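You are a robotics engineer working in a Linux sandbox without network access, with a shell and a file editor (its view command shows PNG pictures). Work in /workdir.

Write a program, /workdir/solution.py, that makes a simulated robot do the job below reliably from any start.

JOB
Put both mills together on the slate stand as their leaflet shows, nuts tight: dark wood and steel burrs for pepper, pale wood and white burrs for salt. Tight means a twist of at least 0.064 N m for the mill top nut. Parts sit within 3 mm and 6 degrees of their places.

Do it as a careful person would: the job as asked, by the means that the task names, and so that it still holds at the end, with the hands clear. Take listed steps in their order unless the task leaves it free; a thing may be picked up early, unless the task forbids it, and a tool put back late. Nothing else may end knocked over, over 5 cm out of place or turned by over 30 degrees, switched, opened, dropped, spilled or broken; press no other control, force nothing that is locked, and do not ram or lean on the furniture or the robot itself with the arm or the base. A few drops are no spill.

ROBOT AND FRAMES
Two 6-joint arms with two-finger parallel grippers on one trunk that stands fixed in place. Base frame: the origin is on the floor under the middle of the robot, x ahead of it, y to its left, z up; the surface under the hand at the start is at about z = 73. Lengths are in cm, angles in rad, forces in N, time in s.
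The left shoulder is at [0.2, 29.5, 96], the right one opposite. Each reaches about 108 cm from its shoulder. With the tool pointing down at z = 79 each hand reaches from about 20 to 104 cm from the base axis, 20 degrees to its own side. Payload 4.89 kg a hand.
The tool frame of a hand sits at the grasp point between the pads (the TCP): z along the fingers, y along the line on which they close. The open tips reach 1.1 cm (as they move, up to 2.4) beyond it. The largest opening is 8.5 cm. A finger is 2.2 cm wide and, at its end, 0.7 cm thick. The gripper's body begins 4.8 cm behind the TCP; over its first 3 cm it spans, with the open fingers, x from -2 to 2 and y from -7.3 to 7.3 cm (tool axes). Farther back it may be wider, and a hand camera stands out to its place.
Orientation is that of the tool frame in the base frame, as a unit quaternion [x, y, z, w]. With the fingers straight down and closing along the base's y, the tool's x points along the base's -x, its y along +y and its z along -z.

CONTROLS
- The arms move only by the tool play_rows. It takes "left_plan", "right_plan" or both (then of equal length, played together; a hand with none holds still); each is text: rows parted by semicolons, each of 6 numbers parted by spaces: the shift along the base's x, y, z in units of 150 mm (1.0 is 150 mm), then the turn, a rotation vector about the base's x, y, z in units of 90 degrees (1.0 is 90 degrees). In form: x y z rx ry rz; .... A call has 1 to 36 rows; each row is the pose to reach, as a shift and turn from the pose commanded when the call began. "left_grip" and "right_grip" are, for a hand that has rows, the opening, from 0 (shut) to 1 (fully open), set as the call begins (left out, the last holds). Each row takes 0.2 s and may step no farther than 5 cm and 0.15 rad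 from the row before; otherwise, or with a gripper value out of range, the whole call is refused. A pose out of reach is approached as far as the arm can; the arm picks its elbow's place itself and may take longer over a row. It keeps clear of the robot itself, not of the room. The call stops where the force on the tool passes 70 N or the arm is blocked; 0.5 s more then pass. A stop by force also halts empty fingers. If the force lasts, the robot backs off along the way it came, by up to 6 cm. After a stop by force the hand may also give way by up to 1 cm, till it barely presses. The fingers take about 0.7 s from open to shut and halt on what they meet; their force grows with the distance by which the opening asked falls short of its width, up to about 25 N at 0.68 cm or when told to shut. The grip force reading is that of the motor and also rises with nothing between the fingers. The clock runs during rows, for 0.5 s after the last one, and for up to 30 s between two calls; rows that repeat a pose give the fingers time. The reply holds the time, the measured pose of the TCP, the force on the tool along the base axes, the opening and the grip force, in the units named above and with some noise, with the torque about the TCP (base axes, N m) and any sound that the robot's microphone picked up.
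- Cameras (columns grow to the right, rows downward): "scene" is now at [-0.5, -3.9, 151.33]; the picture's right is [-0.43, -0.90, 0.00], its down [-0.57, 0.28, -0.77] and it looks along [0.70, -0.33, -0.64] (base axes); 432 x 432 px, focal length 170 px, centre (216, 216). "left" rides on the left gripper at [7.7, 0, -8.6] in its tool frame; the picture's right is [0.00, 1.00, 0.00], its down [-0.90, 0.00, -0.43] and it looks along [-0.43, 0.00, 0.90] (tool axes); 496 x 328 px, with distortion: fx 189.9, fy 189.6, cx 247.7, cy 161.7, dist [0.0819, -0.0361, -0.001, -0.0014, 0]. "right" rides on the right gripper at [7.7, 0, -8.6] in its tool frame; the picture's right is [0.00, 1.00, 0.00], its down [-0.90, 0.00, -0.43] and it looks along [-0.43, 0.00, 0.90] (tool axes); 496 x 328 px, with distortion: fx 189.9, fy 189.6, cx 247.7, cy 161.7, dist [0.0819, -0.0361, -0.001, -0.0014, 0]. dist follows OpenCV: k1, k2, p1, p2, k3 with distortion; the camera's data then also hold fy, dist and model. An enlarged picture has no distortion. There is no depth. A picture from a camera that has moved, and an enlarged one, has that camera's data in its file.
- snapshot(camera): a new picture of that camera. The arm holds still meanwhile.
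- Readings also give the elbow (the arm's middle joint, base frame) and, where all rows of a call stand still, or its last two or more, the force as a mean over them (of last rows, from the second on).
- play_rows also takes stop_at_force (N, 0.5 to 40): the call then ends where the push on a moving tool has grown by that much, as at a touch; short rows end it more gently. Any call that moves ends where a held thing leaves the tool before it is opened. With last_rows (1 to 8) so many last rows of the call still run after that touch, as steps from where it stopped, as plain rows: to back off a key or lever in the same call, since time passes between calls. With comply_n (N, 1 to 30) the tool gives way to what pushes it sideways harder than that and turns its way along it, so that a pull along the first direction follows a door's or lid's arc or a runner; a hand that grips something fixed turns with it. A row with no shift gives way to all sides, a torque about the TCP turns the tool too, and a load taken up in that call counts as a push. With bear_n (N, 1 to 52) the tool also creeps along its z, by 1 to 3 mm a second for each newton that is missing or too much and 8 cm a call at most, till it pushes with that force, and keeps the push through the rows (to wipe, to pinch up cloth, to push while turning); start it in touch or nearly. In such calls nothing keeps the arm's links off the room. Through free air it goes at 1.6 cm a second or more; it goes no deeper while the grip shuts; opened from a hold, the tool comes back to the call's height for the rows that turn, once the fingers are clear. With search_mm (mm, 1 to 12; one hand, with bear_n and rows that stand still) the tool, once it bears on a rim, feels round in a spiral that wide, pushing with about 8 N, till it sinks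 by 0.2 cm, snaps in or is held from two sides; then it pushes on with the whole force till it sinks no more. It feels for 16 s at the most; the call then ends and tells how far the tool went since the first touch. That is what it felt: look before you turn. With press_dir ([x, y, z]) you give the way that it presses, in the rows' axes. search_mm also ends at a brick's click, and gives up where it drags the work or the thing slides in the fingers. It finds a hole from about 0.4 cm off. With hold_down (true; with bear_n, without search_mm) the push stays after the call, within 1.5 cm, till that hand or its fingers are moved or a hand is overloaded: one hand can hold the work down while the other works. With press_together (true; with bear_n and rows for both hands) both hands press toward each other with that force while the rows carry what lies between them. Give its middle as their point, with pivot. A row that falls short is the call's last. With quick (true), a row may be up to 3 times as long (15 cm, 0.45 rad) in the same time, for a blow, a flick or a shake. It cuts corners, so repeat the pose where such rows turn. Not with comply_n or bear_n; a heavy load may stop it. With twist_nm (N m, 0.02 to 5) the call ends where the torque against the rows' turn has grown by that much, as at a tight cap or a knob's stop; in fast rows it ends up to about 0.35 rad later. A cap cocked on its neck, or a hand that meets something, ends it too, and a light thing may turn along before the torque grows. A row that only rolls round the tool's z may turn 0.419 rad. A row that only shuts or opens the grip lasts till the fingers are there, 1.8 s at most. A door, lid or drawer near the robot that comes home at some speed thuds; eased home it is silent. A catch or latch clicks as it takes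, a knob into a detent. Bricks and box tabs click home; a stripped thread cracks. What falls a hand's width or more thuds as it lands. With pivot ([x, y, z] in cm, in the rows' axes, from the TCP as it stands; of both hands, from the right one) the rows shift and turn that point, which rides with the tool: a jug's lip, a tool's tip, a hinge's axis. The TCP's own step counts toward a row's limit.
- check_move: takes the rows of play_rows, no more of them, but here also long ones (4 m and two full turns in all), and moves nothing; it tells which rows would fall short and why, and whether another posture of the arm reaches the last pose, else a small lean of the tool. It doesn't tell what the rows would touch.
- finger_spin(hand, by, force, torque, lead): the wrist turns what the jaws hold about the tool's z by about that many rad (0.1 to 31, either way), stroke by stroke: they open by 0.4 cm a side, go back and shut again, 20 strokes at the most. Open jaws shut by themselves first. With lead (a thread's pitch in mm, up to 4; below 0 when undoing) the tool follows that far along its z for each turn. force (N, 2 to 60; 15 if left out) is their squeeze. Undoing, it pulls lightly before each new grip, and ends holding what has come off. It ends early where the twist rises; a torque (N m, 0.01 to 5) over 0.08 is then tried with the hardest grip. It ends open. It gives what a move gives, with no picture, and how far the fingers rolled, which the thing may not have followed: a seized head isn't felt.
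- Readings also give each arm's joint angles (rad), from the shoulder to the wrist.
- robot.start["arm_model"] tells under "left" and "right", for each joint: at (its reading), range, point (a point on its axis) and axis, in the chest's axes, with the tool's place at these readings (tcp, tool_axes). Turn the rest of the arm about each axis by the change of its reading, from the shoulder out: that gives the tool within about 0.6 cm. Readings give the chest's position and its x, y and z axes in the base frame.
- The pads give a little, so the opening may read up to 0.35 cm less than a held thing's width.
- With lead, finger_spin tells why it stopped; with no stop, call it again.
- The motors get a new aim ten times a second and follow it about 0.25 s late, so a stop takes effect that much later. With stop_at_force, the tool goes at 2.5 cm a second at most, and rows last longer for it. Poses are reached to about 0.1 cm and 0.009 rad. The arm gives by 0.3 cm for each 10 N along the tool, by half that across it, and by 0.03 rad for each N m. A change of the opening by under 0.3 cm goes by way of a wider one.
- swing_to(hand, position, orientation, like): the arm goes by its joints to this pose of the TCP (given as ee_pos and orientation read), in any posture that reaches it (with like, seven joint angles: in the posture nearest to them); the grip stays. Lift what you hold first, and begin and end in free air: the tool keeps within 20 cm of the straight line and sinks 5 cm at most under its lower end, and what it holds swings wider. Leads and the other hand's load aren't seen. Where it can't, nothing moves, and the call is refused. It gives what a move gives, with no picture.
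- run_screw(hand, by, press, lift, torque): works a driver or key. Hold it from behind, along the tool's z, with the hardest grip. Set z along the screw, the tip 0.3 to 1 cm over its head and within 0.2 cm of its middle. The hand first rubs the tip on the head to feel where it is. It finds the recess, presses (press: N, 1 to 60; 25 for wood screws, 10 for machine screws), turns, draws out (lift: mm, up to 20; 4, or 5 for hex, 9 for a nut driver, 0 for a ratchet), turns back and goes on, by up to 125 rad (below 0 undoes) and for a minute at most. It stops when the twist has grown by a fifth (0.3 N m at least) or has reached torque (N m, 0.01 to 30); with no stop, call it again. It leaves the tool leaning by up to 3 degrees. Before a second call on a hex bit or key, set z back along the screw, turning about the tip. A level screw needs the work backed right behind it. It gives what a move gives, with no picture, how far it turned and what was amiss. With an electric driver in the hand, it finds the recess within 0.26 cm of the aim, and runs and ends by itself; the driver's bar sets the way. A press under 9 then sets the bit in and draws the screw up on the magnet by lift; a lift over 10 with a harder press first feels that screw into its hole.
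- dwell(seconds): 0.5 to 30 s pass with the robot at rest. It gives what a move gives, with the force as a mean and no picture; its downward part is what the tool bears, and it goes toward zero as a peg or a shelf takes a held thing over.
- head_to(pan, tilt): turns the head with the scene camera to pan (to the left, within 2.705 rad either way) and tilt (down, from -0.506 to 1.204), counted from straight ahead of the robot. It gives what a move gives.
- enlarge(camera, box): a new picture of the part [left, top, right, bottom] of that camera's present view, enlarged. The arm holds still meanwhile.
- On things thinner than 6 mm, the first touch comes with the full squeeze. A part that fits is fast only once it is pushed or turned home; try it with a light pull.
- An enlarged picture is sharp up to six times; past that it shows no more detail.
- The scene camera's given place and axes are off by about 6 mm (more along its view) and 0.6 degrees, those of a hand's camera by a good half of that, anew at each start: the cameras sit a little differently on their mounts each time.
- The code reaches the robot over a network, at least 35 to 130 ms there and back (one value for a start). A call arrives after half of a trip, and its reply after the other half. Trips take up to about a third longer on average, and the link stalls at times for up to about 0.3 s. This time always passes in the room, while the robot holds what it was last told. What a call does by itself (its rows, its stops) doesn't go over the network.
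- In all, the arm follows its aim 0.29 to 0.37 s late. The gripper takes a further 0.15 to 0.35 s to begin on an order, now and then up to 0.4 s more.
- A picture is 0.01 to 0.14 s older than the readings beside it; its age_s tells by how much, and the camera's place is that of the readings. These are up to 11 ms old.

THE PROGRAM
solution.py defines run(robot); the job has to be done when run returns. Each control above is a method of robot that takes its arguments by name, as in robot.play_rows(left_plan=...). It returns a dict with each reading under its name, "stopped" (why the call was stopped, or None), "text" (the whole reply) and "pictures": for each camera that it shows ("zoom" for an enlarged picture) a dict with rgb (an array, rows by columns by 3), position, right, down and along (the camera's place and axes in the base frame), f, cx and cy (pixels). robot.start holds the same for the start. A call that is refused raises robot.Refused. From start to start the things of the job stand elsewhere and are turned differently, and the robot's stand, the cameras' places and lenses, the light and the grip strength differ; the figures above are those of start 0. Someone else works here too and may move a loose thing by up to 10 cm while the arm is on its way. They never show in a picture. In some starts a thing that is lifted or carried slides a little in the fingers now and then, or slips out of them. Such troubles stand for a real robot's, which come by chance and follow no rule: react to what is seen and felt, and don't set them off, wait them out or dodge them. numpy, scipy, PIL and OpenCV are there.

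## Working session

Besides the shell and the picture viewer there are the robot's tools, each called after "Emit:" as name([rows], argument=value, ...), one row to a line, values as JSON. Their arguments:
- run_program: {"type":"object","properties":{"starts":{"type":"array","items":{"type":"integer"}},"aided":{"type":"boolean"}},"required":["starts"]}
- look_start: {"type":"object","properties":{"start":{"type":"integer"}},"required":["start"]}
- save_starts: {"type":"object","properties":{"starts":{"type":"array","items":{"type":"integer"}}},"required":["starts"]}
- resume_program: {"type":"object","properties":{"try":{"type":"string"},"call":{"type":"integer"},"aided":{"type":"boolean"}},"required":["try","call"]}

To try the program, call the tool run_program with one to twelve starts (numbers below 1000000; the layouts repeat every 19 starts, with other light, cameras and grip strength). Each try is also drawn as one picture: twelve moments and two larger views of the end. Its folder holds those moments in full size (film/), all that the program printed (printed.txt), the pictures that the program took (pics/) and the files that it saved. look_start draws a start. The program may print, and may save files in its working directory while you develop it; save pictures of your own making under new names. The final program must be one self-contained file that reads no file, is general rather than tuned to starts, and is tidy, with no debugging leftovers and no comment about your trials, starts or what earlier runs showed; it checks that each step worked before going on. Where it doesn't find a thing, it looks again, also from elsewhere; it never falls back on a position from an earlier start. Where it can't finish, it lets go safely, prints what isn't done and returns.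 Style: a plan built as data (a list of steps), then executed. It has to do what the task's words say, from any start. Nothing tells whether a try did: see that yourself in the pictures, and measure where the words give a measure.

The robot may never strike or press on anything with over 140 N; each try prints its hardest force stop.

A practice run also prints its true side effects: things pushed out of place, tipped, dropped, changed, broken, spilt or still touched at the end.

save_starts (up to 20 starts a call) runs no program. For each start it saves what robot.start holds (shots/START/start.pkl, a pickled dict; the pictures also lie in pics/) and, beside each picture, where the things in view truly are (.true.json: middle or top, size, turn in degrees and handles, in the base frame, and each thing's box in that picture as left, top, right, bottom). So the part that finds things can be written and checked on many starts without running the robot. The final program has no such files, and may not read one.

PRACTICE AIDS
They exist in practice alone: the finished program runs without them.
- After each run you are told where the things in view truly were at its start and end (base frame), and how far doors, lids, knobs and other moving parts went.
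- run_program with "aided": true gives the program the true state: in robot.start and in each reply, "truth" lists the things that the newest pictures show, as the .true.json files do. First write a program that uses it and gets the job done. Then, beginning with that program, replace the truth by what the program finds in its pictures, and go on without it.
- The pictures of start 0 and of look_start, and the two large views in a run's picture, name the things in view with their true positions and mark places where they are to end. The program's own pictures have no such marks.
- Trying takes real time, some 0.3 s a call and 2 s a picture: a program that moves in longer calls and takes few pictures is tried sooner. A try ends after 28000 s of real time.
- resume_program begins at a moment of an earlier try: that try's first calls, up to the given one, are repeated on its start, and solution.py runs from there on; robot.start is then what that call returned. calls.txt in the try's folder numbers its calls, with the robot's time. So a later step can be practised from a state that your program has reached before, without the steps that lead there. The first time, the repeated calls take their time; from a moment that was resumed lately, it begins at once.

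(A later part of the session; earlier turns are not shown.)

```bash
cd /workdir; ls; cat build.sh; wc -l src/*.py; cat src/a_base.py src/b_shapes.py
```

```text
__pycache__
bench0.pkl
bench1.pkl
bench11.pkl
bench13.pkl
bench15.pkl
bench16.pkl
bench18.pkl
bench2.pkl
bench3.pkl
bench4.pkl
bench5.pkl
bench6.pkl
bench7.pkl
bench9.pkl
build.sh
cases015.pkl
cases016.pkl
dev.py
devtail.py
drops015.pkl
drops016.pkl
e1.py
e2.py
e3.py
e4.py
e5.py
e6.py
e7.py
e8.py
exp_head.py
layouts.py
lib0.py
mont.py
mounts.pkl
pics
runs
shots
show.sh
sol_012.py
sol_014.py
sol_015.py
sol_016.py
sol_018.py
solution.py
src
start0
stress.py
t1.py
t10.py
t11.py
t12.py
t13.py
t14.py
t15.py
t16.py
t17.py
t18.py
t19.py
t2.py
t20.py
t21.py
t22.py
t23.py
t24.py
t25.py
t26.py
t27.py
t28.py
t28b.py
t29.py
t3.py
t30.py
t31.py
t32.py
t33.py
t34.py
t35.py
t36.py
t37.py
t38.py
t39.py
t4.py
t40.py
t41.py
t42.py
t5.py
t5b.py
t6.py
t7.py
t8.py
t9.py
tools.py
truepose.pkl
#!/bin/sh
# build.sh [dev [extra]]
cd /workdir; cat src/*.py > solution.py
[ "$1" = dev ] && cat devtail.py $2 >> solution.py
python -m py_compile solution.py && wc -l solution.py
   54 src/a_base.py
  213 src/b_shapes.py
  234 src/c_vision.py
  472 src/d_scene.py
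  283 src/e_reach.py
   96 src/f_hand.py
  413 src/g_job.py
 1765 total
"""Put the pepper mill and the salt mill together on their slate stand.

Lengths are in cm and angles in rad, in the robot's base frame.
"""
import contextlib
import copy
import itertools
from dataclasses import dataclass

import cv2
import numpy as np
from scipy.optimize import least_squares
from scipy.spatial.transform import Rotation

TABLE = 73.0
UP = np.array([0.0, 0.0, 1.0])
rad = np.radians


class Stuck(Exception):
    """A step cannot go on as planned."""


class Lost(Exception):
    """Trying again would not help."""


def turn(axis, angle):
    return Rotation.from_rotvec(np.asarray(axis, float) * angle).as_matrix()


def unit(v):
    return v / (np.linalg.norm(v, axis=-1, keepdims=True) + 1e-12)


def heading(yaw):
    return np.array([np.cos(yaw), np.sin(yaw), 0.0])


def wrap(angle, period=2 * np.pi):
    return (angle + period / 2) % period - period / 2


def angle_between(a, b):
    return float(np.arccos(np.clip(unit(a) @ unit(b), -1, 1)))


def flat_distance(a, b):
    return float(np.hypot(a[0] - b[0], a[1] - b[1]))


def grid(*axes):
    return np.stack(np.meshgrid(*axes, indexing="ij"), -1).reshape(-1, len(axes))


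# ---------------------------------------------------------------- shapes

class Turned:
    """A part with an axis. Its outline has rows (radius, height, edge strength) and runs
    outward along the bottom, up the outside and back over the top."""

    CELL = 0.02
    speckled = False

    def __init__(self, *outline, barrels=None, hub=None):
        rows = np.array(outline, float)
        self.r, self.z, self.strength = rows.T
        self.radius, self.height = self.r.max(), self.z.max()
        self.hub = hub or self.height / 2  # the height at which it is easiest to spot
        self.size = max(self.radius, self.height / 2)
        self.views = {}
        self.barrels = barrels or [(self.radius, 0, self.height)]
        self.side = np.roll(rows[:, :2], -1, 0) - rows[:, :2]
        self.normal = unit(self.side[:, ::-1] * [1, -1])
        outer = (np.maximum(self.normal[:, 0], np.roll(self.normal[:, 0], 1)) > 0.05) & (self.z > 0)
        self.against_ground = np.where(outer, 1.0, self.strength)
        solid = np.zeros((int(self.height / self.CELL) + 9, int(self.radius / self.CELL) + 5), np.uint8)
        corners = np.round(rows[:, :2] / self.CELL).astype(np.int32) + [0, 4]
        cv2.fillPoly(solid, [corners], 1)
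        self.solid = cv2.erode(solid, np.ones((5, 5), np.uint8)).astype(bool)

    def _frame(self, origin, frame, eye):
        """Axes with z along the part and x toward the eye, and the eye in these axes."""
        axis = frame[:, 2]
        offset = eye - origin
        across = unit(offset - (offset @ axis) * axis + 1e-6 * frame[:, 0])
        axes = np.array([across, axis[[1, 2, 0]] * across[[2, 0, 1]] - axis[[2, 0, 1]] * across[[1, 2, 0]], axis])
        return axes, axes @ offset

    def _unhidden(self, points, eye):
        reach = np.hypot(2 * self.radius, self.height)
        steps = 0.05 + reach * np.linspace(0, 1, 36) ** 1.6
        probe = points[:, None] + unit(eye - points)[:, None] * steps[:, None]
        row = np.clip(probe[..., 2] / self.CELL + 4.5, 0, self.solid.shape[0] - 1).astype(int)
        col = np.clip(np.hypot(probe[..., 0], probe[..., 1]) / self.CELL + 0.5, 0, self.solid.shape[1] - 1).astype(int)
        return ~self.solid[row, col].any(1)

    def _facing(self, cos, eye):
        return self.normal[:, :1] * (eye[0] * cos - self.r[:, None]) + self.normal[:, 1:] * (eye[2] - self.z[:, None])

    def edges(self, origin, frame, eye, count=40):
        """The rims and the silhouette as the eye sees them: points, length vectors and strengths."""
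        axes, eye = self._frame(origin, frame, eye)
        view = round(np.arctan2(eye[0], eye[2]) * 50), round(np.log(np.linalg.norm(eye)) * 8), count
        if view not in self.views:
            eye = np.exp(view[1] / 8) * turn((0, 1, 0), view[0] / 50)[:, 2]
            self.views[view] = [np.float32(values) for values in self._edges(eye, count)]
        points, along, strengths = self.views[view]
        return origin + points @ axes, along @ axes, strengths

    def _edges(self, eye, count):
        phi = (np.arange(count) + 0.5) * 2 * np.pi / count
        front = self._facing(np.cos(phi), eye) > 0
        before = np.roll(front, 1, 0)
        strength = np.where(front != before, self.against_ground[:, None], self.strength[:, None] * front)
        strength[self.r == 0] = 0
        i, k = np.nonzero(strength)
        points = [np.c_[self.r[i] * np.cos(phi[k]), self.r[i] * np.sin(phi[k]), self.z[i]]]
        along = [np.c_[-np.sin(phi[k]), np.cos(phi[k]), 0 * k] * (self.r[i] * 2 * np.pi / count)[:, None]]
        strengths = [strength[i, k]]
        for j, ((nr, nz), (dr, dz)) in enumerate(zip(self.normal, self.side)):
            if nr < 0.05:
                continue
            cos = (self.r[j] - nz * (eye[2] - self.z[j]) / nr) / max(eye[0], 1e-6)
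            if abs(cos) < 1:
                n = int(np.ceil(np.hypot(dr, dz) * count / 12))
                share = (np.arange(n) + 0.5) / n
                for sin in np.sqrt(1 - cos ** 2) * np.array([1, -1]):
                    r = self.r[j] + dr * share
                    points.append(np.c_[r * cos, r * sin, self.z[j] + dz * share])
                    along.append(np.tile(np.array([dr * cos, dr * sin, dz]) / n, (n, 1)))
                    strengths.append(np.ones(n))
        points, along, strengths = map(np.concatenate, (points, along, strengths))
        seen = self._unhidden(points, eye)
        return points[seen], along[seen], strengths[seen]

    def surface(self, origin, frame, eye, count=24):
        """Points of the faces that the eye sees, with their normals and the areas they show."""
        axes, eye = self._frame(origin, frame, eye)
        phi = (np.arange(count) + 0.5) * 2 * np.pi / count
        length = np.linalg.norm(self.side, axis=1)
        pieces = np.ceil(length / 0.4).astype(int)
        j = np.repeat(np.arange(len(pieces)), pieces)
        share = np.concatenate([(np.arange(n) + 0.5) / n for n in pieces])
        r, z = self.r[j] + self.side[j, 0] * share, self.z[j] + self.side[j, 1] * share
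        ring = np.c_[np.cos(phi), np.sin(phi), 0 * phi]
        points = (r[:, None, None] * ring + z[:, None, None] * UP).reshape(-1, 3)
        normals = (self.normal[j, 0, None, None] * ring + self.normal[j, 1, None, None] * UP).reshape(-1, 3)
        area = np.repeat(r * length[j] / pieces[j], count) * (normals * unit(eye - points)).sum(1)
        seen = (area > 0) & self._unhidden(points, eye)
        return origin + points[seen] @ axes, normals[seen] @ axes, area[seen]

    def distance(self, points):
        """From points in the part's own axes to the barrels (radius, bottom, top) that enclose it."""
        out, gaps = np.hypot(points[..., 0], points[..., 1]), []
        for radius, low, high in self.barrels:
            a, b = out - radius, np.abs(points[..., 2] - (low + high) / 2) - (high - low) / 2
            gaps.append(np.hypot(a.clip(0), b.clip(0)) + np.maximum(a, b).clip(None, 0))
        return np.min(gaps, 0)

    def hull(self, shrink=0.0):
        """Points all over these barrels."""
        points = []
        for radius, low, high in self.barrels:
            angles = np.linspace(0, 2 * np.pi, int(4 + 4 * radius), endpoint=False)
            for z in np.linspace(low + shrink, high - shrink, int(2 + (high - low) / 1.5)):
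                points += [max(radius - shrink, 0) * heading(a) + z * UP for a in angles]
        return np.array(points)

    def drop(self, axis):
        """How far the part reaches below the middle of its bottom when its axis points this way."""
        return float(np.max(self.r * np.hypot(axis[0], axis[1]) - self.z * axis[2]))


class Coil(Turned):
    """A spring. It has no clean edges, so it is known by speckle inside its outline and calm outside."""

    speckled = True

    def __init__(self, radius, height):
        super().__init__((0, 0, 0), (radius, 0, 0), (radius, height, 0), (0, height, 0))
        self.layers = [(Turned((0, 0, 0), (radius + grow, 0, 0), (radius + grow, height + 2 * grow, 0),
                               (0, height + 2 * grow, 0)), grow, share)
                       for grow, share in ((-0.32, 0.3), (-0.12, 0.7), (0.16, -0.6), (0.34, -0.4))]
        for layer, _, _ in self.layers:
            layer.against_ground[:] = 1

    def _edges(self, eye, count):
        outlines = []
        for layer, grow, share in self.layers:
            points, along, _ = layer._edges(eye + grow * UP, count)
            strength = share * (2 * np.pi * self.radius + 2 * self.height) / np.linalg.norm(along, axis=1).sum()
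            outlines.append((points - grow * UP, along, np.full(len(points), strength)))
        return tuple(map(np.concatenate, zip(*outlines)))


class Outline:
    """Straight edges, as chains of corners in the thing's own axes, and the blocks (lists of planes) it fills."""

    speckled = False

    def __init__(self, *chains, blocks=(), step=0.4):
        points, along = [], []
        for chain in chains:
            for a, b in itertools.pairwise(np.array(chain, float)):
                n = int(np.ceil(np.linalg.norm(b - a) / step))
                points.append(a + np.outer((np.arange(n) + 0.5) / n, b - a))
                along.append(np.tile((b - a) / n, (n, 1)))
        self.points, self.along = np.concatenate(points), np.concatenate(along)
        self.blocks = [np.array(planes, float) for planes in blocks]
        self.radius, self.height = np.hypot(*self.points[:, :2].T).max(), self.points[:, 2].max()

    def edges(self, origin, frame, eye, count=None):
        return origin + self.points @ frame.T, self.along @ frame.T, np.ones(len(self.points))

    def hull(self):
        return np.r_[self.points, self.points * (1, 1, 0)]

    def distance(self, points):
        return np.min([(points @ planes[:, :3].T - planes[:, 3]).max(-1) for planes in self.blocks], 0)


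def box(length, width, height, x=0.0):
    return [(1, 0, 0, x + length / 2), (-1, 0, 0, length / 2 - x), (0, 1, 0, width / 2), (0, -1, 0, width / 2),
            (0, 0, 1, height)]


def rectangle(length, width, z=0.0, x=0.0):
    return [(x + a * length / 2, b * width / 2, z) for a, b in ((1, 1), (-1, 1), (-1, -1), (1, -1), (1, 1))]


def circle(radius, z=0.0, x=0.0):
    return [(x + radius * np.cos(a), radius * np.sin(a), z) for a in np.linspace(0, 2 * np.pi, 33)]


FOOT = Turned((1.6, 0, 1), (2.5, 0, 0.5), (2.5, 1.55, 1), (1.87, 1.55, 1), (1.85, 1.0, 0.4), (0.68, 1.0, 1),
              (0.66, 0.8, 1), (1.55, 0.8, 0.4))
SHAFT = Turned((0, 0, 0), (0.45, 0, 0), (0.45, 1.0, 0), (1.0, 1.0, 0.3), (0.63, 2.1, 0.6), (0.3, 2.1, 0.3),
               (0.3, 13.1, 0), (0.15, 13.3, 0), (0, 13.3, 0),
               barrels=[(0.55, 0, 1), (1, 1, 2.1), (0.3, 2.1, 13.3)], hub=1.5)
CONE = Turned((0, 0, 0), (0.45, 0, 0), (0.45, 1.0, 0), (1.0, 1.0, 0.3), (0.63, 2.1, 0.6), (0, 2.1, 0))  # the shaft's end
RING = Turned((1.3, 0, 1), (1.8, 0, 0.5), (1.8, 1.2, 1), (1.2, 1.2, 1), (1.1, 0.6, 0))
SPRING = Coil(0.57, 2.2)
BODY = Turned((1.9, 0, 1), (2.5, 0, 0.5), (2.5, 1.0, 0), (2.15, 1.5, 0), (2.38, 2.2, 0), (2.15, 3.4, 0), (2.0, 4.5, 0),
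              (2.15, 5.8, 0), (2.38, 7.0, 0), (2.38, 7.6, 1), (1.35, 7.6, 1), (1.3, 1.0, 0.5), (1.9, 1.0, 0.3))
BEARING = Turned((0.65, 0, 0.6), (1.22, 0, 0.6), (1.22, 0.8, 0.3), (1.6, 0.8, 0.6), (1.6, 1.7, 0.7), (0.35, 1.7, 1),
                 (0.35, 0.4, 0.3))
HEAD = Turned((1.7, 0, 1), (2.15, 0, 0.5), (2.1, 0.5, 0), (2.43, 1.4, 0), (2.35, 2.3, 0), (1.8, 3.0, 0),
              (1.25, 3.4, 0.4), (0.35, 3.4, 1), (0.35, 1.4, 0.5), (0.7, 1.0, 0.4), (1.7, 1.0, 0.3))
NUT = Turned((0.33, 0, 1), (0.97, 0, 0.5), (0.97, 1.25, 0), (0.7, 1.5, 0), (0, 1.6, 0), (0, 1.0, 0), (0.3, 1.0, 0))


BOSS_X, STAND_TOP, BOSS_TOP, HOLDER_TOP, HOLE_X = 4.6, 2.4, 3.2, 1.6, 3.5
SOCKET = Outline(rectangle(0.88, 0.88), step=0.11)
BOSS = Outline(rectangle(0.88, 0.88), circle(1.42), step=0.22)
STAND_PLAN = Outline(rectangle(18.4, 9.6), *(circle(1.5, 0, x)[::-1] for x in (-BOSS_X, BOSS_X)))
STAND = Outline(rectangle(18.36, 9.56, STAND_TOP - 0.05),
                blocks=[box(18.4, 9.6, STAND_TOP), box(3, 3, BOSS_TOP, BOSS_X), box(3, 3, BOSS_TOP, -BOSS_X)])
BARE_STAND = Outline(rectangle(18.36, 9.56, STAND_TOP - 0.05), *(circle(1.45, BOSS_TOP, x) for x in (-BOSS_X, BOSS_X)))
HOLDER_PLAN = Outline(rectangle(15, 4))
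HOLDER = Outline(rectangle(15, 4, HOLDER_TOP), blocks=[box(15, 4, HOLDER_TOP), box(0.6, 0.6, 3, -HOLE_X)])
LEAFLET_PLAN = Outline([(0, -21, 0), (0, 21, 0)], [(0, 27, 0), (0, 21.3, 0)], [(0, -21.3, 0), (0, -27, 0)])
LEAFLET = Outline([(12, -21, 21.5), (0, -21, 0.58), (0, 21, 0.58), (12, 21, 21.5)], step=0.8,
                  blocks=[[(-0.867, 0, 0.498, 0.4), (-1, 0, 0, 0.1), (0, 1, 0, 21.1), (0, -1, 0, 21.1), (0, 0, 1, 27),
                           (1, 0, 0, 30)]])
WALL = Outline([(-25, 0, 0), (25, 0, 0)], blocks=[[(0, 1, 0, 0.05)]])
```

```bash
cd /workdir; cat src/c_vision.py
```

```text
# ---------------------------------------------------------------- pictures

LOG = np.log(np.arange(256, dtype=np.float32) + 10)
BRIGHT, YELLOW = np.float32([0.33, 0.34, 0.33]), np.float32([1.0, 0.0, -1.0])


def level_of(blur):
    """The step, in half octaves, of a blur in pixels, and by how much an image so blurred can be thinned."""
    level = max(0, int(round(2 * np.log2(max(blur, 1e-3)))))
    return level, 2 ** max((level - 1) // 2, 0)


class Picture:
    """An enlarged picture of the hand camera, placed with the measured error of the camera's mount."""

    def __init__(self, shot, mount):
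        self.rgb = np.ascontiguousarray(shot["rgb"])
        self.given_eye = np.array(shot["position"], float)
        self.given_axes = np.array([shot["right"], shot["down"], shot["along"]], float).T
        self.f, self.middle = float(shot["f"]), np.array([shot["cx"], shot["cy"]], float)
        self.size = np.array(self.rgb.shape[1::-1])
        self.fields = {}
        self.cover = np.zeros(self.rgb.shape[:2], np.uint8)
        self.remount(mount)

    def remount(self, mount):
        self.eye = self.given_eye + self.given_axes @ mount[:3]
        self.axes = self.given_axes @ Rotation.from_rotvec(mount[3:]).as_matrix()

    def local(self, points):
        return (points - self.eye) @ self.axes

    def pixels(self, local):
        return local[..., :2] * (self.f / np.maximum(local[..., 2:], 1.0)) + self.middle

    def project(self, points):
        local = self.local(points)
        return self.pixels(local), local[..., 2]

    def holds(self, pixels, border=2):
        u, v = pixels[..., 0], pixels[..., 1]
        right, bottom = (float(n - 1 - border) for n in self.size)
        return (u > border) & (v > border) & (u < right) & (v < bottom)

    def ray(self, pixel):
        return unit(self.axes @ np.append((pixel - self.middle) / self.f, 1.0))

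    def without(self, filled, drawn=()):
        """This picture, with all that some things hide and the edges of some others left out."""
        rest = copy.copy(self)
        rest.fields, rest.cover = {}, self.cover.copy()
        for thing in (*filled, *drawn):
            points = thing.origin + thing.shape.hull() @ thing.frame.T
            if thing in drawn and thing.kind:
                points = thing.shape.edges(thing.origin, thing.frame, self.eye, 64)[0]
            pixels, depth = self.project(points)
            if not (depth > 8).any():
                continue
            corners, border = pixels[depth > 8].round().astype(np.int32), self.f / depth[depth > 8].mean()
            if thing in drawn:
                cv2.polylines(rest.cover, np.stack([corners, corners], 1), False, 1, int(0.45 * border) + 1)
            else:
                cv2.fillConvexPoly(rest.cover, cv2.convexHull(corners), 1)
                cv2.polylines(rest.cover, [cv2.convexHull(corners)], True, 1, int(0.5 * border) + 1)
        return rest

    def field(self, pixels, blur):
        """Edge directions as doubled angles, of length 1 on a clear edge and 0 on plain ground."""
        level, thin = level_of(blur)
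        if level not in self.fields:
            sigma = 2 ** (level / 2)
            fine = max(1.0, 0.4 * sigma)
            smooth = cv2.GaussianBlur(cv2.LUT(self.rgb, LOG), (0, 0), fine)
            gx, gy = (cv2.Sobel(smooth, cv2.CV_32F, *order, scale=fine / 8) for order in ((1, 0), (0, 1)))
            xx, yy, xy = ((a * b) @ BRIGHT for a, b in ((gx, gx), (gy, gy), (gx, gy)))
            steep = np.sqrt(xx + yy)
            around = cv2.GaussianBlur(steep, (0, 0), 2 * fine)
            ridge = (steep - around).clip(0) * (self.cover == 0)
            ridge /= ridge + 0.006 + 0.05 * around
            field = np.dstack([xx - yy, 2 * xy]) * (ridge / (xx + yy + 1e-9))[..., None]
            field = cv2.GaussianBlur(field, (0, 0), 0.7 * sigma)[::thin, ::thin] * min(sigma, 2.5) ** 0.5
            self.fields[level] = np.int16(field * 8000)
        return sample(self.fields[level], pixels / thin) / np.float32(8000)

    def speckle(self, pixels, blur, scale):
        """From 0 on plain ground and on single edges to 1 on patches of detail as fine as a spring's wire."""
        scale, (level, thin) = 2 ** (round(3 * np.log2(scale)) / 3), level_of(blur)
        if (scale, "sharp") not in self.fields:
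            grey, fine = cv2.LUT(self.rgb, LOG) @ BRIGHT, max(0.6, 0.02 * scale)
            detail = (cv2.GaussianBlur(grey, (0, 0), fine) - cv2.GaussianBlur(grey, (0, 0), 2.2 * fine)) ** 2
            detail = cv2.GaussianBlur(detail, (0, 0), 1.4 * fine)
            noise = np.clip(12 * float(np.median(detail[::4, ::4])), 0.024 ** 2, 0.04 ** 2)
            detail = np.uint8(255 * detail / (detail + noise))
            for operation, radius in ((cv2.MORPH_CLOSE, 0.16), (cv2.MORPH_OPEN, 0.36)):
                disc = cv2.getStructuringElement(cv2.MORPH_ELLIPSE, (2 * round(radius * scale) + 1,) * 2)
                detail = cv2.morphologyEx(detail, operation, disc)
            self.fields[scale, "sharp"] = detail
        if (scale, level) not in self.fields:
            blurred = cv2.GaussianBlur(self.fields[scale, "sharp"], (0, 0), 0.7 * 2 ** (level / 2))
            self.fields[scale, level] = blurred[::thin, ::thin].copy()
        return sample(self.fields[scale, level], pixels / thin) / np.float32(255)


def sample(image, pixels):
    """The image's values at a table of pixels."""
    return cv2.remap(image, np.asarray(pixels, np.float32), None, cv2.INTER_LINEAR)


def match(shape, origin, frame, pictures, shifts, spins=None, blur=0.06):
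    """For each shift and spin of a shape, how well its edges lie on those of the pictures (1 at best)."""
    total, weight, whole = np.zeros((len(shifts), 2)), np.zeros((len(shifts), 2)), 1e-6
    turns = None if spins is None else Rotation.from_rotvec(spins).as_matrix() - np.eye(3)
    edges = {}
    for picture in pictures:
        eye = tuple(picture.eye)
        if eye not in edges:
            edges[eye] = shape.edges(origin, frame, picture.eye, 40 if blur < 0.15 else 24)
        points, along, strength = edges[eye]
        local = picture.local(points)
        if len(points) == 0 or local[:, 2].min() < 3:
            continue
        scale = picture.f / local[:, 2].mean()
        line = picture.pixels(local + along @ picture.axes) - picture.pixels(local)
        length = np.hypot(*line.T)
        angle = 2 * np.arctan2(line[:, 1], line[:, 0]).astype(np.float32)
        share = (strength * length / scale).astype(np.float32)
        moved = np.float32(local.T)[:, None] + np.float32(shifts @ picture.axes).T[..., None]
        if spins is not None:
            moved += (np.float32(picture.axes.T @ turns) @ np.float32(points - origin).T).transpose(1, 0, 2)
        zoom = picture.f / np.maximum(moved[2], 1)
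        pixels = cv2.merge([moved[k] * zoom + float(picture.middle[k]) for k in (0, 1)])
        inside = picture.holds(pixels)
        if not inside.any():
            continue
        inside &= sample(picture.cover, pixels) == 0
        if shape.speckled:
            inside &= (inside.mean(1) > 0.6)[:, None]
            seen = picture.speckle(pixels, blur * scale, scale)
        else:
            seen = picture.field(pixels, blur * scale)
            seen = -seen[..., 0] * np.cos(angle) - seen[..., 1] * np.sin(angle)
        shares = np.c_[share, -share].clip(0)
        total += (seen * inside) @ shares
        weight += inside.astype(np.float32) @ shares
        whole = np.maximum(whole, shares.sum(0))
    return total / np.maximum(weight, 0.7 * whole) @ (1, -1)


def slide(direction):
    return np.r_[direction, 0, 0, 0]


def swing(axis, lever, arm=(0, 0, 0)):
    """A turn that moves things by 1 cm at the lever's length, about a point at arm from the origin."""
    return np.r_[np.cross(arm, axis), axis] / lever


FLAT = [slide([1, 0, 0]), slide([0, 1, 0])]
SPACE = FLAT + [slide(UP)]


def refine(shape, origin, frame, pictures, free, span=0.4, step=0.2, finest=0.012):
    """Move a shape in the free ways till it fits the pictures best. Returns origin, frame and match."""
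    free = np.array(free, float)
    reach = np.broadcast_to(np.ceil(np.asarray(span) / step), len(free))
    while step > finest:
        moves = grid(*(np.arange(-n, n + 1) for n in reach)) * step @ free
        spins = moves[:, 3:] if free[:, 3:].any() else None
        best = moves[np.argmax(match(shape, origin, frame, pictures, moves[:, :3], spins, max(0.8 * step, 0.04)))]
        origin, frame = origin + best[:3], turn(best[3:], 1) @ frame
        reach, step = np.full(len(free), 2 if len(free) < 5 else 1), step / 2
    return origin, frame, float(match(shape, origin, frame, pictures, np.zeros((1, 3)))[0])


def showing(pictures, point, margin=0.0):
    """The pictures that show a point, or come within margin of it."""
    places = ((picture, *picture.project(point)) for picture in pictures)
    return [picture for picture, pixel, depth in places if depth > 4 and picture.holds(pixel, -margin * picture.f / depth)]


def tones(picture, points, middle, clear):
    """Brightness, redness and yellowness of points, as logarithms against the table round about."""
    around = np.array([np.r_[middle[:2], TABLE] + (clear + out) * heading(a)
                       for a in np.linspace(0, 2 * np.pi, 24, endpoint=False) for out in (1, 2, 3.5, 5)])
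    values = []
    for these in (points, around):
        pixels = picture.project(these)[0]
        red, green, blue = LOG[sample(picture.rgb, pixels[None])[0].T]
        values.append(np.where(picture.holds(pixels)[:, None], np.c_[green, red - green, green - blue], np.nan))
    if np.isnan(values[1]).all():
        return values[0] * np.nan
    return values[0] - np.nanmedian(values[1], 0)


MAP_STEP = 0.3
MAP = np.stack(np.meshgrid(np.arange(15, 120, MAP_STEP), np.arange(-90, 42, MAP_STEP), indexing="ij"), -1)


def plan_slopes(pictures, height, colour):
    """A map of a level plane: along x and y, how steeply a mix of colours rises there."""
    points = np.dstack([MAP, np.full(MAP.shape[:2], height)])
    total, count = np.zeros(MAP.shape, np.float32), np.zeros(MAP.shape[:2], np.float32)
    for picture in pictures:
        pixels, depth = picture.project(points)
        inside = picture.holds(pixels, 7) & (depth > 4)
        plan = sample(cv2.GaussianBlur(cv2.LUT(picture.rgb, LOG) @ colour, (0, 0), 2.5), pixels.clip(-9, 9999))
        total += np.tanh(np.dstack(np.gradient(plan)) / 0.07) * inside[..., None]
        count += inside
    return total / np.maximum(count, 1)[..., None]


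def plan_search(outline, slopes, yaws, count=3, where=None):
    """The best places (x, y, yaw, match) for a level outline along whose right side the colour is higher."""
    best, best_yaw = np.full(MAP.shape[:2], -1, np.float32), np.zeros(MAP.shape[:2])
    half = int(np.abs(np.hypot(*outline.points[:, :2].T)).max() / MAP_STEP) + 2
    for yaw in yaws:
        frame = turn(UP, yaw)
        cells = np.round((outline.points @ frame.T)[:, :2] / MAP_STEP).astype(int) + half
        kernel = np.zeros((2 * half + 1, 2 * half + 1, 2), np.float32)
        np.add.at(kernel, tuple(cells.T), np.cross(outline.along @ frame.T, UP)[:, :2])
        score = sum(cv2.filter2D(slopes[..., k], -1, kernel[..., k], borderType=cv2.BORDER_CONSTANT) for k in (0, 1))
        score /= np.linalg.norm(outline.along, axis=1).sum()
        best_yaw[score > best] = yaw
        best = np.maximum(best, score)
    if where is not None:
        best[~where] = -1
    found = []
    for _ in range(count):
        cell = np.unravel_index(np.argmax(best), best.shape)
        found.append((*MAP[cell], best_yaw[cell], float(best[cell])))
        best[np.linalg.norm(MAP - MAP[cell], axis=2) < 3] = -1
    return found
```

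```bash
cd /workdir; cat src/d_scene.py
```

```text
# ---------------------------------------------------------------- things on the table

@dataclass(frozen=True, eq=False)
class Kind:
    """A kind of part. Heights on the part count from its bottom, the seat from the table."""

    name: str
    shape: Turned
    colour: tuple        # ranges of brightness, redness and yellowness against the table
    width: float         # across which it is gripped
    band: tuple          # the heights between which it has that width
    reach: float         # the fingers must stay above this height when it goes home
    seat: float          # where its bottom ends up
    rests: tuple         # the leans in degrees, other than upright, at which it can lie
    fall: float = 0.3    # it may be let go this far above its seat, to slide home
    clear: float = 0.3   # a match above this is taken for the part

    @property
    def leans(self):
        """All leans at which it stays on level ground."""
        return (0, *self.rests)


METAL = ((-0.7, 0.7), (-0.12, 0.08), (-0.18, 0.12))
WIRE = ((-1.6, 0.7), (-0.12, 0.1), (-0.18, 0.15))
STEEL = ((-1.4, -0.27), (-0.13, 0.15), (-0.18, 0.17))
WHITE = ((-0.2, 0.9), (-0.12, 0.08), (-0.15, 0.11))
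BLACK = ((-2.5, -0.35), (-0.1, 0.07), (-0.14, 0.1))
BRASS = ((-1.1, 0.3), (0.1, 0.4), (0.48, 1.6))
DARK = ((-2.5, -0.55), (0.1, 0.8), (-0.05, 0.25))
PALE = ((-0.5, 0.4), (0.1, 0.3), (0.18, 0.43))

FOOT_RING = Kind("foot ring", FOOT, METAL, 5.0, (0.1, 1.5), 0.3, 2.4, (90, 180))
STEEL_SHAFT, WHITE_SHAFT = (Kind(name + " burr shaft", SHAFT, colour, 0.6, (7.6, 11.0), 7.0, 2.5, (93.3,), clear=0.2)
                            for name, colour in (("steel", STEEL), ("white", WHITE)))
STEEL_RING, WHITE_RING = (Kind(name + " burr ring", RING, colour, 3.6, (0.1, 1.15), 0.0, 3.5, (90, 180), fall=8.0)
                          for name, colour in (("steel", STEEL), ("white", WHITE)))
BURR_SPRING = Kind("spring", SPRING, WIRE, 1.15, (0.7, 2.1), 0.3, 4.7, (90,), fall=7.0, clear=0.42)
DARK_BODY, PALE_BODY = (Kind(name + " body", BODY, colour, 4.77, (6.5, 7.5), 3.0, 4.0, (91, 180), clear=0.25)
                        for name, colour in (("dark", DARK), ("pale", PALE)))
TOP_BEARING = Kind("top bearing", BEARING, BLACK, 3.2, (0.85, 1.65), 0.8, 10.8, (66, 90, 180))
DARK_HEAD, PALE_HEAD = (Kind(name + " head", HEAD, colour, 4.85, (1.3, 2.3), 0.5, 11.6, (94.5, 180), clear=0.27)
                        for name, colour in (("dark", DARK), ("pale", PALE)))
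TOP_NUT = Kind("top nut", NUT, BRASS, 1.95, (0.1, 1.25), 0.35, 15.0, (90, 160, 180), fall=0.8, clear=0.27)

ROD_TIP = STEEL_SHAFT.seat + SHAFT.height
PLAIN = np.eye(3)


@dataclass(eq=False)
class Thing:
    shape: object
    origin: np.ndarray = None
    frame: np.ndarray = None
    kind: Kind = None
    sure: bool = False    # the pictures show it at this place
    exact: bool = False   # and it has been looked at from nearby

    @property
    def axis(self):
        return self.frame[:, 2]

    @property
    def middle(self):
        return self.origin + self.axis * self.shape.height / 2

    @property
    def yaw(self):
        return float(np.arctan2(self.frame[1, 0], self.frame[0, 0]))

    def at(self, x=0.0, y=0.0, z=0.0):
        return self.origin + self.frame @ (x, y, z)

    def put(self, origin, frame, exact=False):
        self.origin, self.frame, self.sure, self.exact = origin, frame, True, exact

    def lose(self):
        self.sure = self.exact = False

    def distance(self, points):
        return self.shape.distance((points - self.origin) @ self.frame)


def misfit(kind, origin, frame, pictures):
    """How far the colour of a part, if it were there, lies outside that of its kind."""
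    values, areas = [], []
    for picture in pictures:
        points, _, area = kind.shape.surface(origin, frame, picture.eye)
        if kind.shape is SHAFT:
            area = area * (np.abs((points - origin) @ frame[:, 2] - 1.55) < 0.45)
        tone = tones(picture, points, origin, kind.shape.radius)
        seen = ~np.isnan(tone[:, 0]) & (area > 0)
        values.append(tone[seen])
        areas.append(area[seen])
    if not sum(map(len, areas)):
        return 0.0
    low, usual = np.quantile(np.concatenate(values), [0.25, 0.5], axis=0, weights=np.concatenate(areas),
                             method="inverted_cdf")
    tone, ranges = np.r_[low[0], usual[1:]], np.array(kind.colour)
    return float(np.maximum(ranges[:, 0] - tone, tone - ranges[:, 1]).clip(0) @ (1, 3, 2))


def merit(kind, origin, frame, score, pictures):
    """Above 1 where both the edges and the colour speak for the part."""
    return score / kind.clear * np.exp(-2.5 * misfit(kind, origin, frame, pictures))


def attitudes(shape, leans):
    """The axes of a shape that leans by each of these degrees, to all sides."""
    frames = []
    for lean in rad(leans):
        count = max(int((12 + 8 * max(shape.height / 2, shape.radius * abs(np.cos(lean)))) * np.sin(lean)), 1)
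        yaws = np.arange(0, np.pi if shape is SPRING else 2 * np.pi, 2 * np.pi / count)
        frames += [turn(UP, yaw) @ turn((0, 1, 0), lean) for yaw in yaws]
    return frames


def at_rest(kind, frame):
    """Whether a part with these axes stands or lies flat, rather than leaning on something."""
    return np.abs(rad(kind.leans) - angle_between(frame[:, 2], UP)).min() < 0.002


def resting(shape, frame, spot):
    """The origin of a part that rests with its hub over a spot."""
    axis = frame[:, 2]
    return np.r_[spot[:2] - axis[:2] * shape.hub, spot[2] + shape.drop(axis)]


def all_ways(shape, frame):
    """How a part can move, apart from turning about its own axis."""
    lever, arm = max(shape.radius, shape.height - shape.hub), frame[:, 2] * shape.hub
    return [slide(axis) for axis in frame.T] + [swing(frame[:, k], lever, arm) for k in (0, 1)]


def rest_ways(shape, frame):
    """How a resting part can move without leaving its support."""
    if abs(frame[2, 2]) > 0.99:
        return FLAT
    return FLAT + [swing(UP, shape.size, frame[:, 2] * shape.height / 2)]


def find_cone(origin, frame, pictures):
    """A rod shows only its line. This is the shaft on that line, either way round, whose cone fits best."""
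    ends = (origin, frame), (origin + SHAFT.height * frame[:, 2], frame @ turn((1, 0, 0), np.pi))
    return ranked(refine(CONE, *end, pictures, [slide(frame[:, 2])], 6, 0.15, 0.1) for end in ends)[0]


def settle(shape, origin, frame, pictures, leaning, finest=0.03):
    """The best fit near to a coarse one, and the pictures that show it. Likelier attitudes count for more."""
    near = showing(pictures, origin + frame[:, 2] * shape.height / 2, shape.radius)
    fallen_shaft = shape is SHAFT and frame[2, 2] < 0.9
    if leaning:
        for step in (0.3, 0.15, 0.08):
            origin, frame, score = refine(shape, origin, frame, near, all_ways(shape, frame), 2 * step, step, 0.4 * step)
            if fallen_shaft and step > 0.2:
                origin, frame = find_cone(origin, frame, near)
    else:
        origin, frame, score = refine(shape, origin, frame, near, rest_ways(shape, frame), 0.3, 0.15, finest)
    if fallen_shaft:
        score = 0.6 * (score + refine(CONE, origin, frame, near, FLAT, 0.1, 0.1, 0.04)[2])
    return origin, frame, score * (0.85 if leaning else 1.08 if frame[2, 2] > 0.99 else 1.0), near


BLOCK = 4.8  # the table is searched in squares of this size
PASSES = [("upright", False), ("lying", False), ("lying", True), ("on top", False), ("on top", True), ("leaning", False)]


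def busy_spots(pictures, spots, speckled, known):
    """The middles of the squares in which all pictures show curved edges of something unknown, busiest first."""
    around = np.c_[grid(*[np.linspace(-0.65 * BLOCK, 0.65 * BLOCK, 9)] * 2), np.ones(81)]
    points = spots[:, None] + around
    least = np.full(points.shape[:2], np.inf)
    for picture in pictures:
        bare = picture.without(known).cover == 0
        every = np.float32(np.dstack(np.indices(bare.shape)[::-1]))
        if speckled:
            marks = picture.speckle(every, 1, picture.f / max(picture.eye[2] - TABLE, 10)) * bare
            marks = 0.3 * cv2.GaussianBlur(marks, (0, 0), 5)
        else:
            edges = picture.field(every, 1) * bare[..., None]
            marks = cv2.GaussianBlur(np.linalg.norm(edges, axis=2), (0, 0), 10)
            marks -= np.linalg.norm(cv2.GaussianBlur(edges, (0, 0), 10), axis=2)
        pixels, depth = picture.project(points)
        shown = picture.holds(pixels) & (depth > 4) & (sample(np.uint8(bare), pixels) > 0)
        least = np.where(shown, np.minimum(least, sample(cv2.dilate(marks, np.ones((21, 21))), pixels)), least)
    busy = np.where(np.isfinite(least), least, 0).max(1)
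    return spots[np.argsort(-busy)[:(busy > 0.03).sum()]]


def ranked(fits):
    return [(origin, frame) for origin, frame, _ in sorted(fits, key=lambda fit: -fit[2])]


def scan(shape, frames, pictures, spots):
    """Coarse matches (origin, frame) of a resting shape in the blocks round the spots, best first."""
    step = 0.48 if len(frames) > 1 and shape.size > 2 else 0.3
    line = np.arange(-BLOCK / 2 - step, BLOCK / 2 + 1.5 * step, step)
    shifts = np.c_[grid(line, line), np.zeros(len(line) ** 2)]
    found = []
    for spot in spots:
        near = showing(pictures, spot + UP * min(shape.radius, shape.height), BLOCK / 2 + shape.radius)
        for frame in frames:
            origin = resting(shape, frame, spot)
            scores = match(shape, origin, frame, near, shifts, None, 0.8 * step).reshape(len(line), -1)
            peaks = (scores >= cv2.dilate(scores, np.ones((5, 5)))) & (scores > 0.12)
            peaks[[0, -1]] = peaks[:, [0, -1]] = False
            found += [(origin + shifts[k], frame, scores.flat[k]) for k in np.flatnonzero(peaks)]
    return ranked(found)


def distinct(shape, seeds):
    """The seeds without those that are much like a better one."""
    kept = []
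    for origin, frame in seeds:
        if all(np.linalg.norm(origin - o) > 0.7 or angle_between(frame[:, 2], f[:, 2]) * shape.size > 1 for o, f in kept):
            kept.append((origin, frame))
            yield origin, frame


def scan_leaning(shape, pictures, spots):
    """Coarse matches of a shape in any attitude, best first.

    A shaft is sought in one picture at a time; then each end goes along its line of sight till the others agree."""
    if shape is not SHAFT:
        return scan(shape, attitudes(shape, np.arange(15, 170, 17)), pictures, spots)
    found = []
    for picture, frames in itertools.product(pictures, (attitudes(shape, [lean]) for lean in (85, 45))):
        shown = [np.r_[spot[:2], TABLE + 1.6] for spot in spots if showing([picture], spot)]
        for origin, frame in itertools.islice(distinct(shape, scan(shape, frames, [picture], shown)), 12):
            axis, sight, length = frame[:, 2], unit(origin - picture.eye), shape.height - shape.hub
            normal = unit(np.cross(sight, axis))
            along = slide(axis) * (sight @ axis) / (sight @ np.cross(axis, normal))
            ways = [swing(normal, length, axis * shape.height) + along, swing(normal, length, axis * shape.hub)]
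            found.append(refine(shape, origin, frame, showing(pictures, origin, 2), ways, (1.8, 3.6), 0.3, 0.1))
    return ranked(found)


class Bench:
    """What is known of the things on the table."""

    def __init__(self, mills):
        self.walls = []
        self.leaflet, self.stand = Thing(LEAFLET), Thing(STAND)
        self.holders = [Thing(HOLDER) for _ in mills]
        self.loose = [Thing(kind.shape, kind=kind) for _, kinds in mills for kind in kinds]
        self.fitted = {side: [] for side, _ in mills}

    def add(self, part, side):
        self.loose.remove(part)
        self.fitted[side].append(part.kind)
        return True

    def on_mill(self, part):
        return any(flat_distance(part.middle, self.boss(side)) < 1.5 for side in self.fitted)

    def standing_on(self, part):
        return [other for other in self.loose if other.sure and other is not part and part.shape is not SHAFT
                and other.middle[2] > part.middle[2] + 0.6 and flat_distance(other.middle, part.middle) < part.shape.radius]

    def boss(self, side, height=BOSS_TOP):
        return self.stand.at(side * BOSS_X, 0, height)

    def mill(self, side):
        """The parts that are already on one boss."""
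        return [Thing(kind.shape, self.boss(side, kind.seat), self.stand.frame, kind, True)
                for kind in self.fitted.get(side, [])]

    def solids(self, but=()):
        things = [*self.walls, self.leaflet, self.stand, *self.holders, *self.loose]
        things += [part for side in self.fitted for part in self.mill(side)]
        return [thing for thing in things if thing.sure and thing not in but]

    def taken(self, shape, origin, frame, slack=0.0):
        """Whether a part in this place would be inside the table or something that is known to be there."""
        points = origin + shape.hull(min(0.28, 0.15 * shape.radius)) @ frame.T
        if shape is SHAFT and origin[2] > TABLE + 0.3:  # its square end may be in a socket
            points = points[(points - origin) @ frame[:, 2] > 1.2]
        return origin[2] - shape.drop(frame[:, 2]) < TABLE - 0.6 or any(
            thing.distance(points).min() < -max(slack, 0.35 * (thing.shape is HOLDER)) for thing in self.solids())

    def find_room(self, pictures):
        """The leaflet, which stands at the back, and the walls."""
        slopes, fits = plan_slopes(pictures, TABLE, BRIGHT), []
        for x, y, yaw, foot in plan_search(LEAFLET_PLAN, slopes, rad(np.arange(-15, 15.1, 1)), 3, MAP[..., 0] > 50):
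            origin, frame, sides = refine(LEAFLET, np.array([x, y, TABLE]), turn(UP, yaw), pictures,
                                          FLAT + [swing(UP, 20)], 0.6, 0.3, 0.05)
            fits.append((foot + sides, origin, frame))
        self.leaflet.put(*max(fits, key=lambda fit: fit[0])[1:])
        self.walls = []
        for facing, where in ((0, MAP[..., 1] < -45), (np.pi / 2, MAP[..., 0] > self.leaflet.origin[0] + 12)):
            x, y, yaw, score = plan_search(WALL, slopes, facing + rad(np.arange(-4, 4.1, 1)), 1, where)[0]
            if score > 0.35:
                self.walls.append(Thing(WALL, np.array([x, y, TABLE]), turn(UP, yaw), sure=True))

    def find_stand(self, pictures):
        """Tells whether the pictures show the stand at a new place."""
        slopes, fits = plan_slopes(pictures, TABLE + STAND_TOP, BRIGHT), []
        shape = STAND if any(self.fitted.values()) else BARE_STAND
        for x, y, yaw, _ in plan_search(STAND_PLAN, slopes, rad(np.arange(0, 180, 3)), 6):
            near = showing(pictures, np.array([x, y, TABLE]), 10)
            origin, frame, score = refine(shape, np.array([x, y, TABLE]), turn(UP, yaw), near, FLAT + [swing(UP, 8)],
                                          (2.1, 2.1, 0.6), 0.3, 0.03)
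            fits += [(score, origin, turned) for turned in (frame, frame @ turn(UP, np.pi))
                     if score > 0.2 and self._label(origin, turned, near) > 0.3]
        if not fits:
            return False
        _, origin, frame = max(fits, key=lambda fit: fit[0])
        if self.stand.sure and flat_distance(origin + frame[:, 0] * BOSS_X, self.boss(1)) < 0.5:
            return False
        self.stand.put(origin, frame)
        return True

    def calibrate(self, shots):
        """The error of the camera's mount, from pictures of the stand's sockets; they also give its exact place."""
        stand, sights = self.stand, []
        for picture, side in shots:
            origin = refine(BOSS, self.boss(side), stand.frame, [picture], FLAT, 1.5, finest=0.06)[0]
            origin, _, score = refine(SOCKET, origin, stand.frame, [picture], FLAT, 0.08, 0.04, 0.004)
            if score > 0.4:
                sights.append((picture, side, picture.project(origin)[0]))

        def misses(guess):
            mount, middle, yaw = guess[:6], guess[6:9], guess[9]
            found = []
            for picture, side, pixel in sights:
                picture.remount(mount)
                place, depth = picture.project(middle + side * BOSS_X * heading(yaw))
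                found += list((place - pixel) * depth / picture.f / 0.01)
            return np.r_[found, mount[:3] / 0.3, mount[3:] / 0.006, (middle[2] - TABLE - BOSS_TOP) / 0.03]

        fit = least_squares(misses, np.r_[np.zeros(6), stand.at(z=BOSS_TOP), stand.yaw], loss="soft_l1")
        if (np.abs(fit.fun[:2 * len(sights)]).reshape(-1, 2).max(1) < 6).sum() < 7:
            raise Stuck("the sockets of the stand are not clearly seen")
        stand.put(np.r_[fit.x[6:8], TABLE], turn(UP, fit.x[9]), exact=True)
        return fit.x[:6]

    @staticmethod
    def _label(origin, frame, pictures):
        """How much more orange the lettering is at the stand's -x end, where it reads PEPPER, than at the other."""
        words = np.c_[grid(np.linspace(-2.2, 2.2, 30), np.linspace(-4.2, -3.1, 8)), np.full(240, STAND_TOP)]
        ends = []
        for side in (-1, 1):
            points = origin + (words + (side * BOSS_X, 0, 0)) @ frame.T
            warmth = np.concatenate([tones(picture, points, origin, 10)[:, 1:].sum(1) for picture in pictures] + [[]])
            ends.append(np.nanquantile(warmth, 0.85) if np.isfinite(warmth).sum() > 100 else np.nan)
        return float(np.nan_to_num(ends[0] - ends[1]))

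    def find_holders(self, pictures):
        if all(holder.sure for holder in self.holders):
            return
        slopes = -plan_slopes(pictures, TABLE + HOLDER_TOP, YELLOW)
        fits = []
        for x, y, yaw, _ in plan_search(HOLDER_PLAN, slopes, rad(np.arange(0, 180, 4)), 8):
            near = showing(pictures, np.array([x, y, TABLE]), 8)
            origin, frame, score = refine(HOLDER, np.array([x, y, TABLE]), turn(UP, yaw), near, FLAT + [swing(UP, 7)],
                                          (0.6, 0.9, 0.6), 0.3, 0.03)
            rods = [(refine(SHAFT, origin + turned @ (HOLE_X, 0, HOLDER_TOP - 1), PLAIN, near, FLAT, 0.2, 0.2, 0.06)[2],
                     turned) for turned in (frame, frame @ turn(UP, np.pi))]
            fits.append((score, origin, max(rods, key=lambda rod: rod[0])[1]))
        for score, origin, frame in sorted(fits, key=lambda fit: -fit[0]):
            missing = [holder for holder in self.holders if not holder.sure]
            apart = all(holder.distance(origin + UP) > 1.5 for holder in self.holders if holder.sure)
            if missing and apart and score > 0.3:
                missing[0].put(origin, frame)

    @staticmethod
    def sighted(thing, pictures, slack):
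        """The origin of a thing, if the pictures show it within slack of where it is thought to be."""
        near = showing(pictures, thing.middle, thing.shape.radius)
        ways = rest_ways(thing.shape, thing.frame) if thing.kind else FLAT + [swing(UP, 8)]
        origin, frame, score = refine(thing.shape, thing.origin, thing.frame, near, ways, 0.6, 0.15, 0.015)
        worth = merit(thing.kind, origin, frame, score, near) if thing.kind else score / 0.25
        moved = origin + frame[:, 2] * thing.shape.height / 2 - thing.middle
        return origin if worth > 0.8 and np.linalg.norm(moved) < slack else None

    def gone(self, thing, pictures):
        """Whether a thing should show in the pictures, but is not where it was."""
        return thing.sure and len(showing(pictures, thing.middle, -2)) > 1 and self.sighted(thing, pictures, 0.6) is None

    def inspect(self, part, pictures):
        """Settle from close pictures whether a part is there and how it lies."""
        kind, shape, guess = part.kind, part.shape, [(part.origin, part.frame)]
        part.lose()
        if not shape.speckled:
            pictures = [picture.without([], self.solids(self.walls)) for picture in pictures]
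        low = part.origin[2] - shape.drop(part.axis)
        spots = [np.r_[part.at(z=shape.hub)[:2], low if low > TABLE + 0.6 else TABLE]]
        spots = [] if shape is SHAFT and part.axis[2] > 0.999 else spots
        seeds = (guess if at_rest(kind, part.frame) else []) + scan(shape, attitudes(shape, kind.leans), pictures, spots)
        offers = self._offers([kind], seeds, pictures, 6, False, 0.01)
        if not shape.speckled and not (offers and offers[0][0] > 1.4 and offers[0][3][2, 2] > 0.99):
            seeds = guess + [offer[2:] for offer in offers[:1]] + scan_leaning(shape, pictures, spots)
            offers += self._offers([kind], seeds, pictures, 8, True)
        worth, _, *place = max(offers, key=lambda offer: offer[0], default=(0, kind))
        if worth > 1.0:
            part.put(*place, exact=True)

    def propose(self, pictures, least, thorough):
        """Give places to the lost parts, batch by batch, in the likeliest attitudes and places first;
        if thorough, only once all have been compared.

        The caller may look at a batch from nearby; a part that it loses again gets the next best place."""
        table = grid(np.arange(30, 112, BLOCK), np.arange(-82, 36, BLOCK), [TABLE])
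        for thing in (self.leaflet, *self.walls):
            table = table[thing.distance(table + 3 * UP) > -1]
        for passes in [PASSES] if thorough else [[one] for one in PASSES]:
            missing, offers = [part for part in self.loose if not part.sure], []
            for how, speckled in passes:
                parts = [part for part in missing if part.shape.speckled == speckled]
                offers += self._search(parts, how, table, pictures) if parts else []
            offers = [offer for offer in offers if offer[0] > least * (0.8 if offer[1] is BURR_SPRING else 1.0)]
            offers.sort(key=lambda offer: -offer[0])
            while batch := self._accept(missing, offers):
                yield batch

    def _search(self, parts, how, table, pictures):
        speckled, known = parts[0].shape.speckled, self.solids(self.walls)
        spots = [] if how == "on top" else list(busy_spots(pictures, table, speckled, known))
        if how in ("upright", "lying"):
            spots = spots[:12 + 7 * len(parts)]
            pictures = [picture.without(self.solids(self.walls + self.holders)) for picture in pictures]
        else:
            spots = spots[:30] + self._tops()
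            pictures = [picture.without([], [] if speckled else known) for picture in pictures]
        spots = [spot for spot in spots if how == "upright" or len(showing(pictures, spot)) > 1]
        offers = []
        for shape in dict.fromkeys(part.shape for part in parts):
            kinds = list(dict.fromkeys(part.kind for part in parts if part.shape is shape))
            if how == "leaning":
                seeds = scan_leaning(shape, pictures, spots)
            else:
                leans = kinds[0].leans if how != "upright" else [] if shape is SHAFT else [0]
                seeds = self._sockets() if shape is SHAFT else []
                seeds += scan(shape, attitudes(shape, leans), pictures, spots)
            offers += self._offers(kinds, seeds, pictures, 20 if how == "leaning" else 12, how == "leaning")
        return offers

    def _accept(self, parts, offers):
        """Give each lost part its best offer, and strike the offers at that place. Returns (part, merit) for each."""
        batch = []
        for worth, kind, origin, frame in offers:
            part = next((part for part in parts if part.kind is kind and not part.sure), None)
            if part and not self.taken(kind.shape, origin, frame, 0.0 if at_rest(kind, frame) else 0.5):
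                part.put(origin, frame)
                batch.append((part, worth))
        for part, _ in batch:
            offers[:] = [(worth, kind, origin, frame) for worth, kind, origin, frame in offers if kind is not part.kind
                         or flat_distance(Thing(kind.shape, origin, frame).middle, part.middle) > 1.5]
        return batch

    def _sockets(self):
        return [(holder.at(HOLE_X, 0, HOLDER_TOP - 1), holder.frame) for holder in self.holders if holder.sure]

    def _tops(self):
        """Spots on top of the things that something may have come to rest on."""
        tops = [part.at(z=part.shape.height) for part in self.loose if part.sure and part.axis[2] > 0.99
                and 1.5 < part.shape.radius]
        tops += [holder.at(x, 0, HOLDER_TOP) for holder in self.holders if holder.sure for x in (-BLOCK, 0, BLOCK)]
        if self.stand.sure:
            tops += [self.stand.at(x * BLOCK, y * BLOCK, STAND_TOP) for x in (-1.5, -0.5, 0.5, 1.5) for y in (-0.5, 0.5)]
        return tops

    def _offers(self, kinds, seeds, pictures, count, leaning, finest=0.03):
        """(merit, kind, origin, frame) for the first seeds, and for kinds that have one shape; best first."""
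        shape, offers = kinds[0].shape, []
        seeds = (seed for seed in seeds if not self.taken(shape, *seed, 0.9 * leaning))
        for seed in itertools.islice(distinct(shape, seeds), count):
            fit = settle(shape, *seed, pictures, leaning, finest)
            if not (leaning and self.taken(shape, *fit[:2], 0.5)):
                offers += [(merit(kind, *fit), kind, *fit[:2]) for kind in kinds]
        return sorted(offers, key=lambda offer: -offer[0])
```

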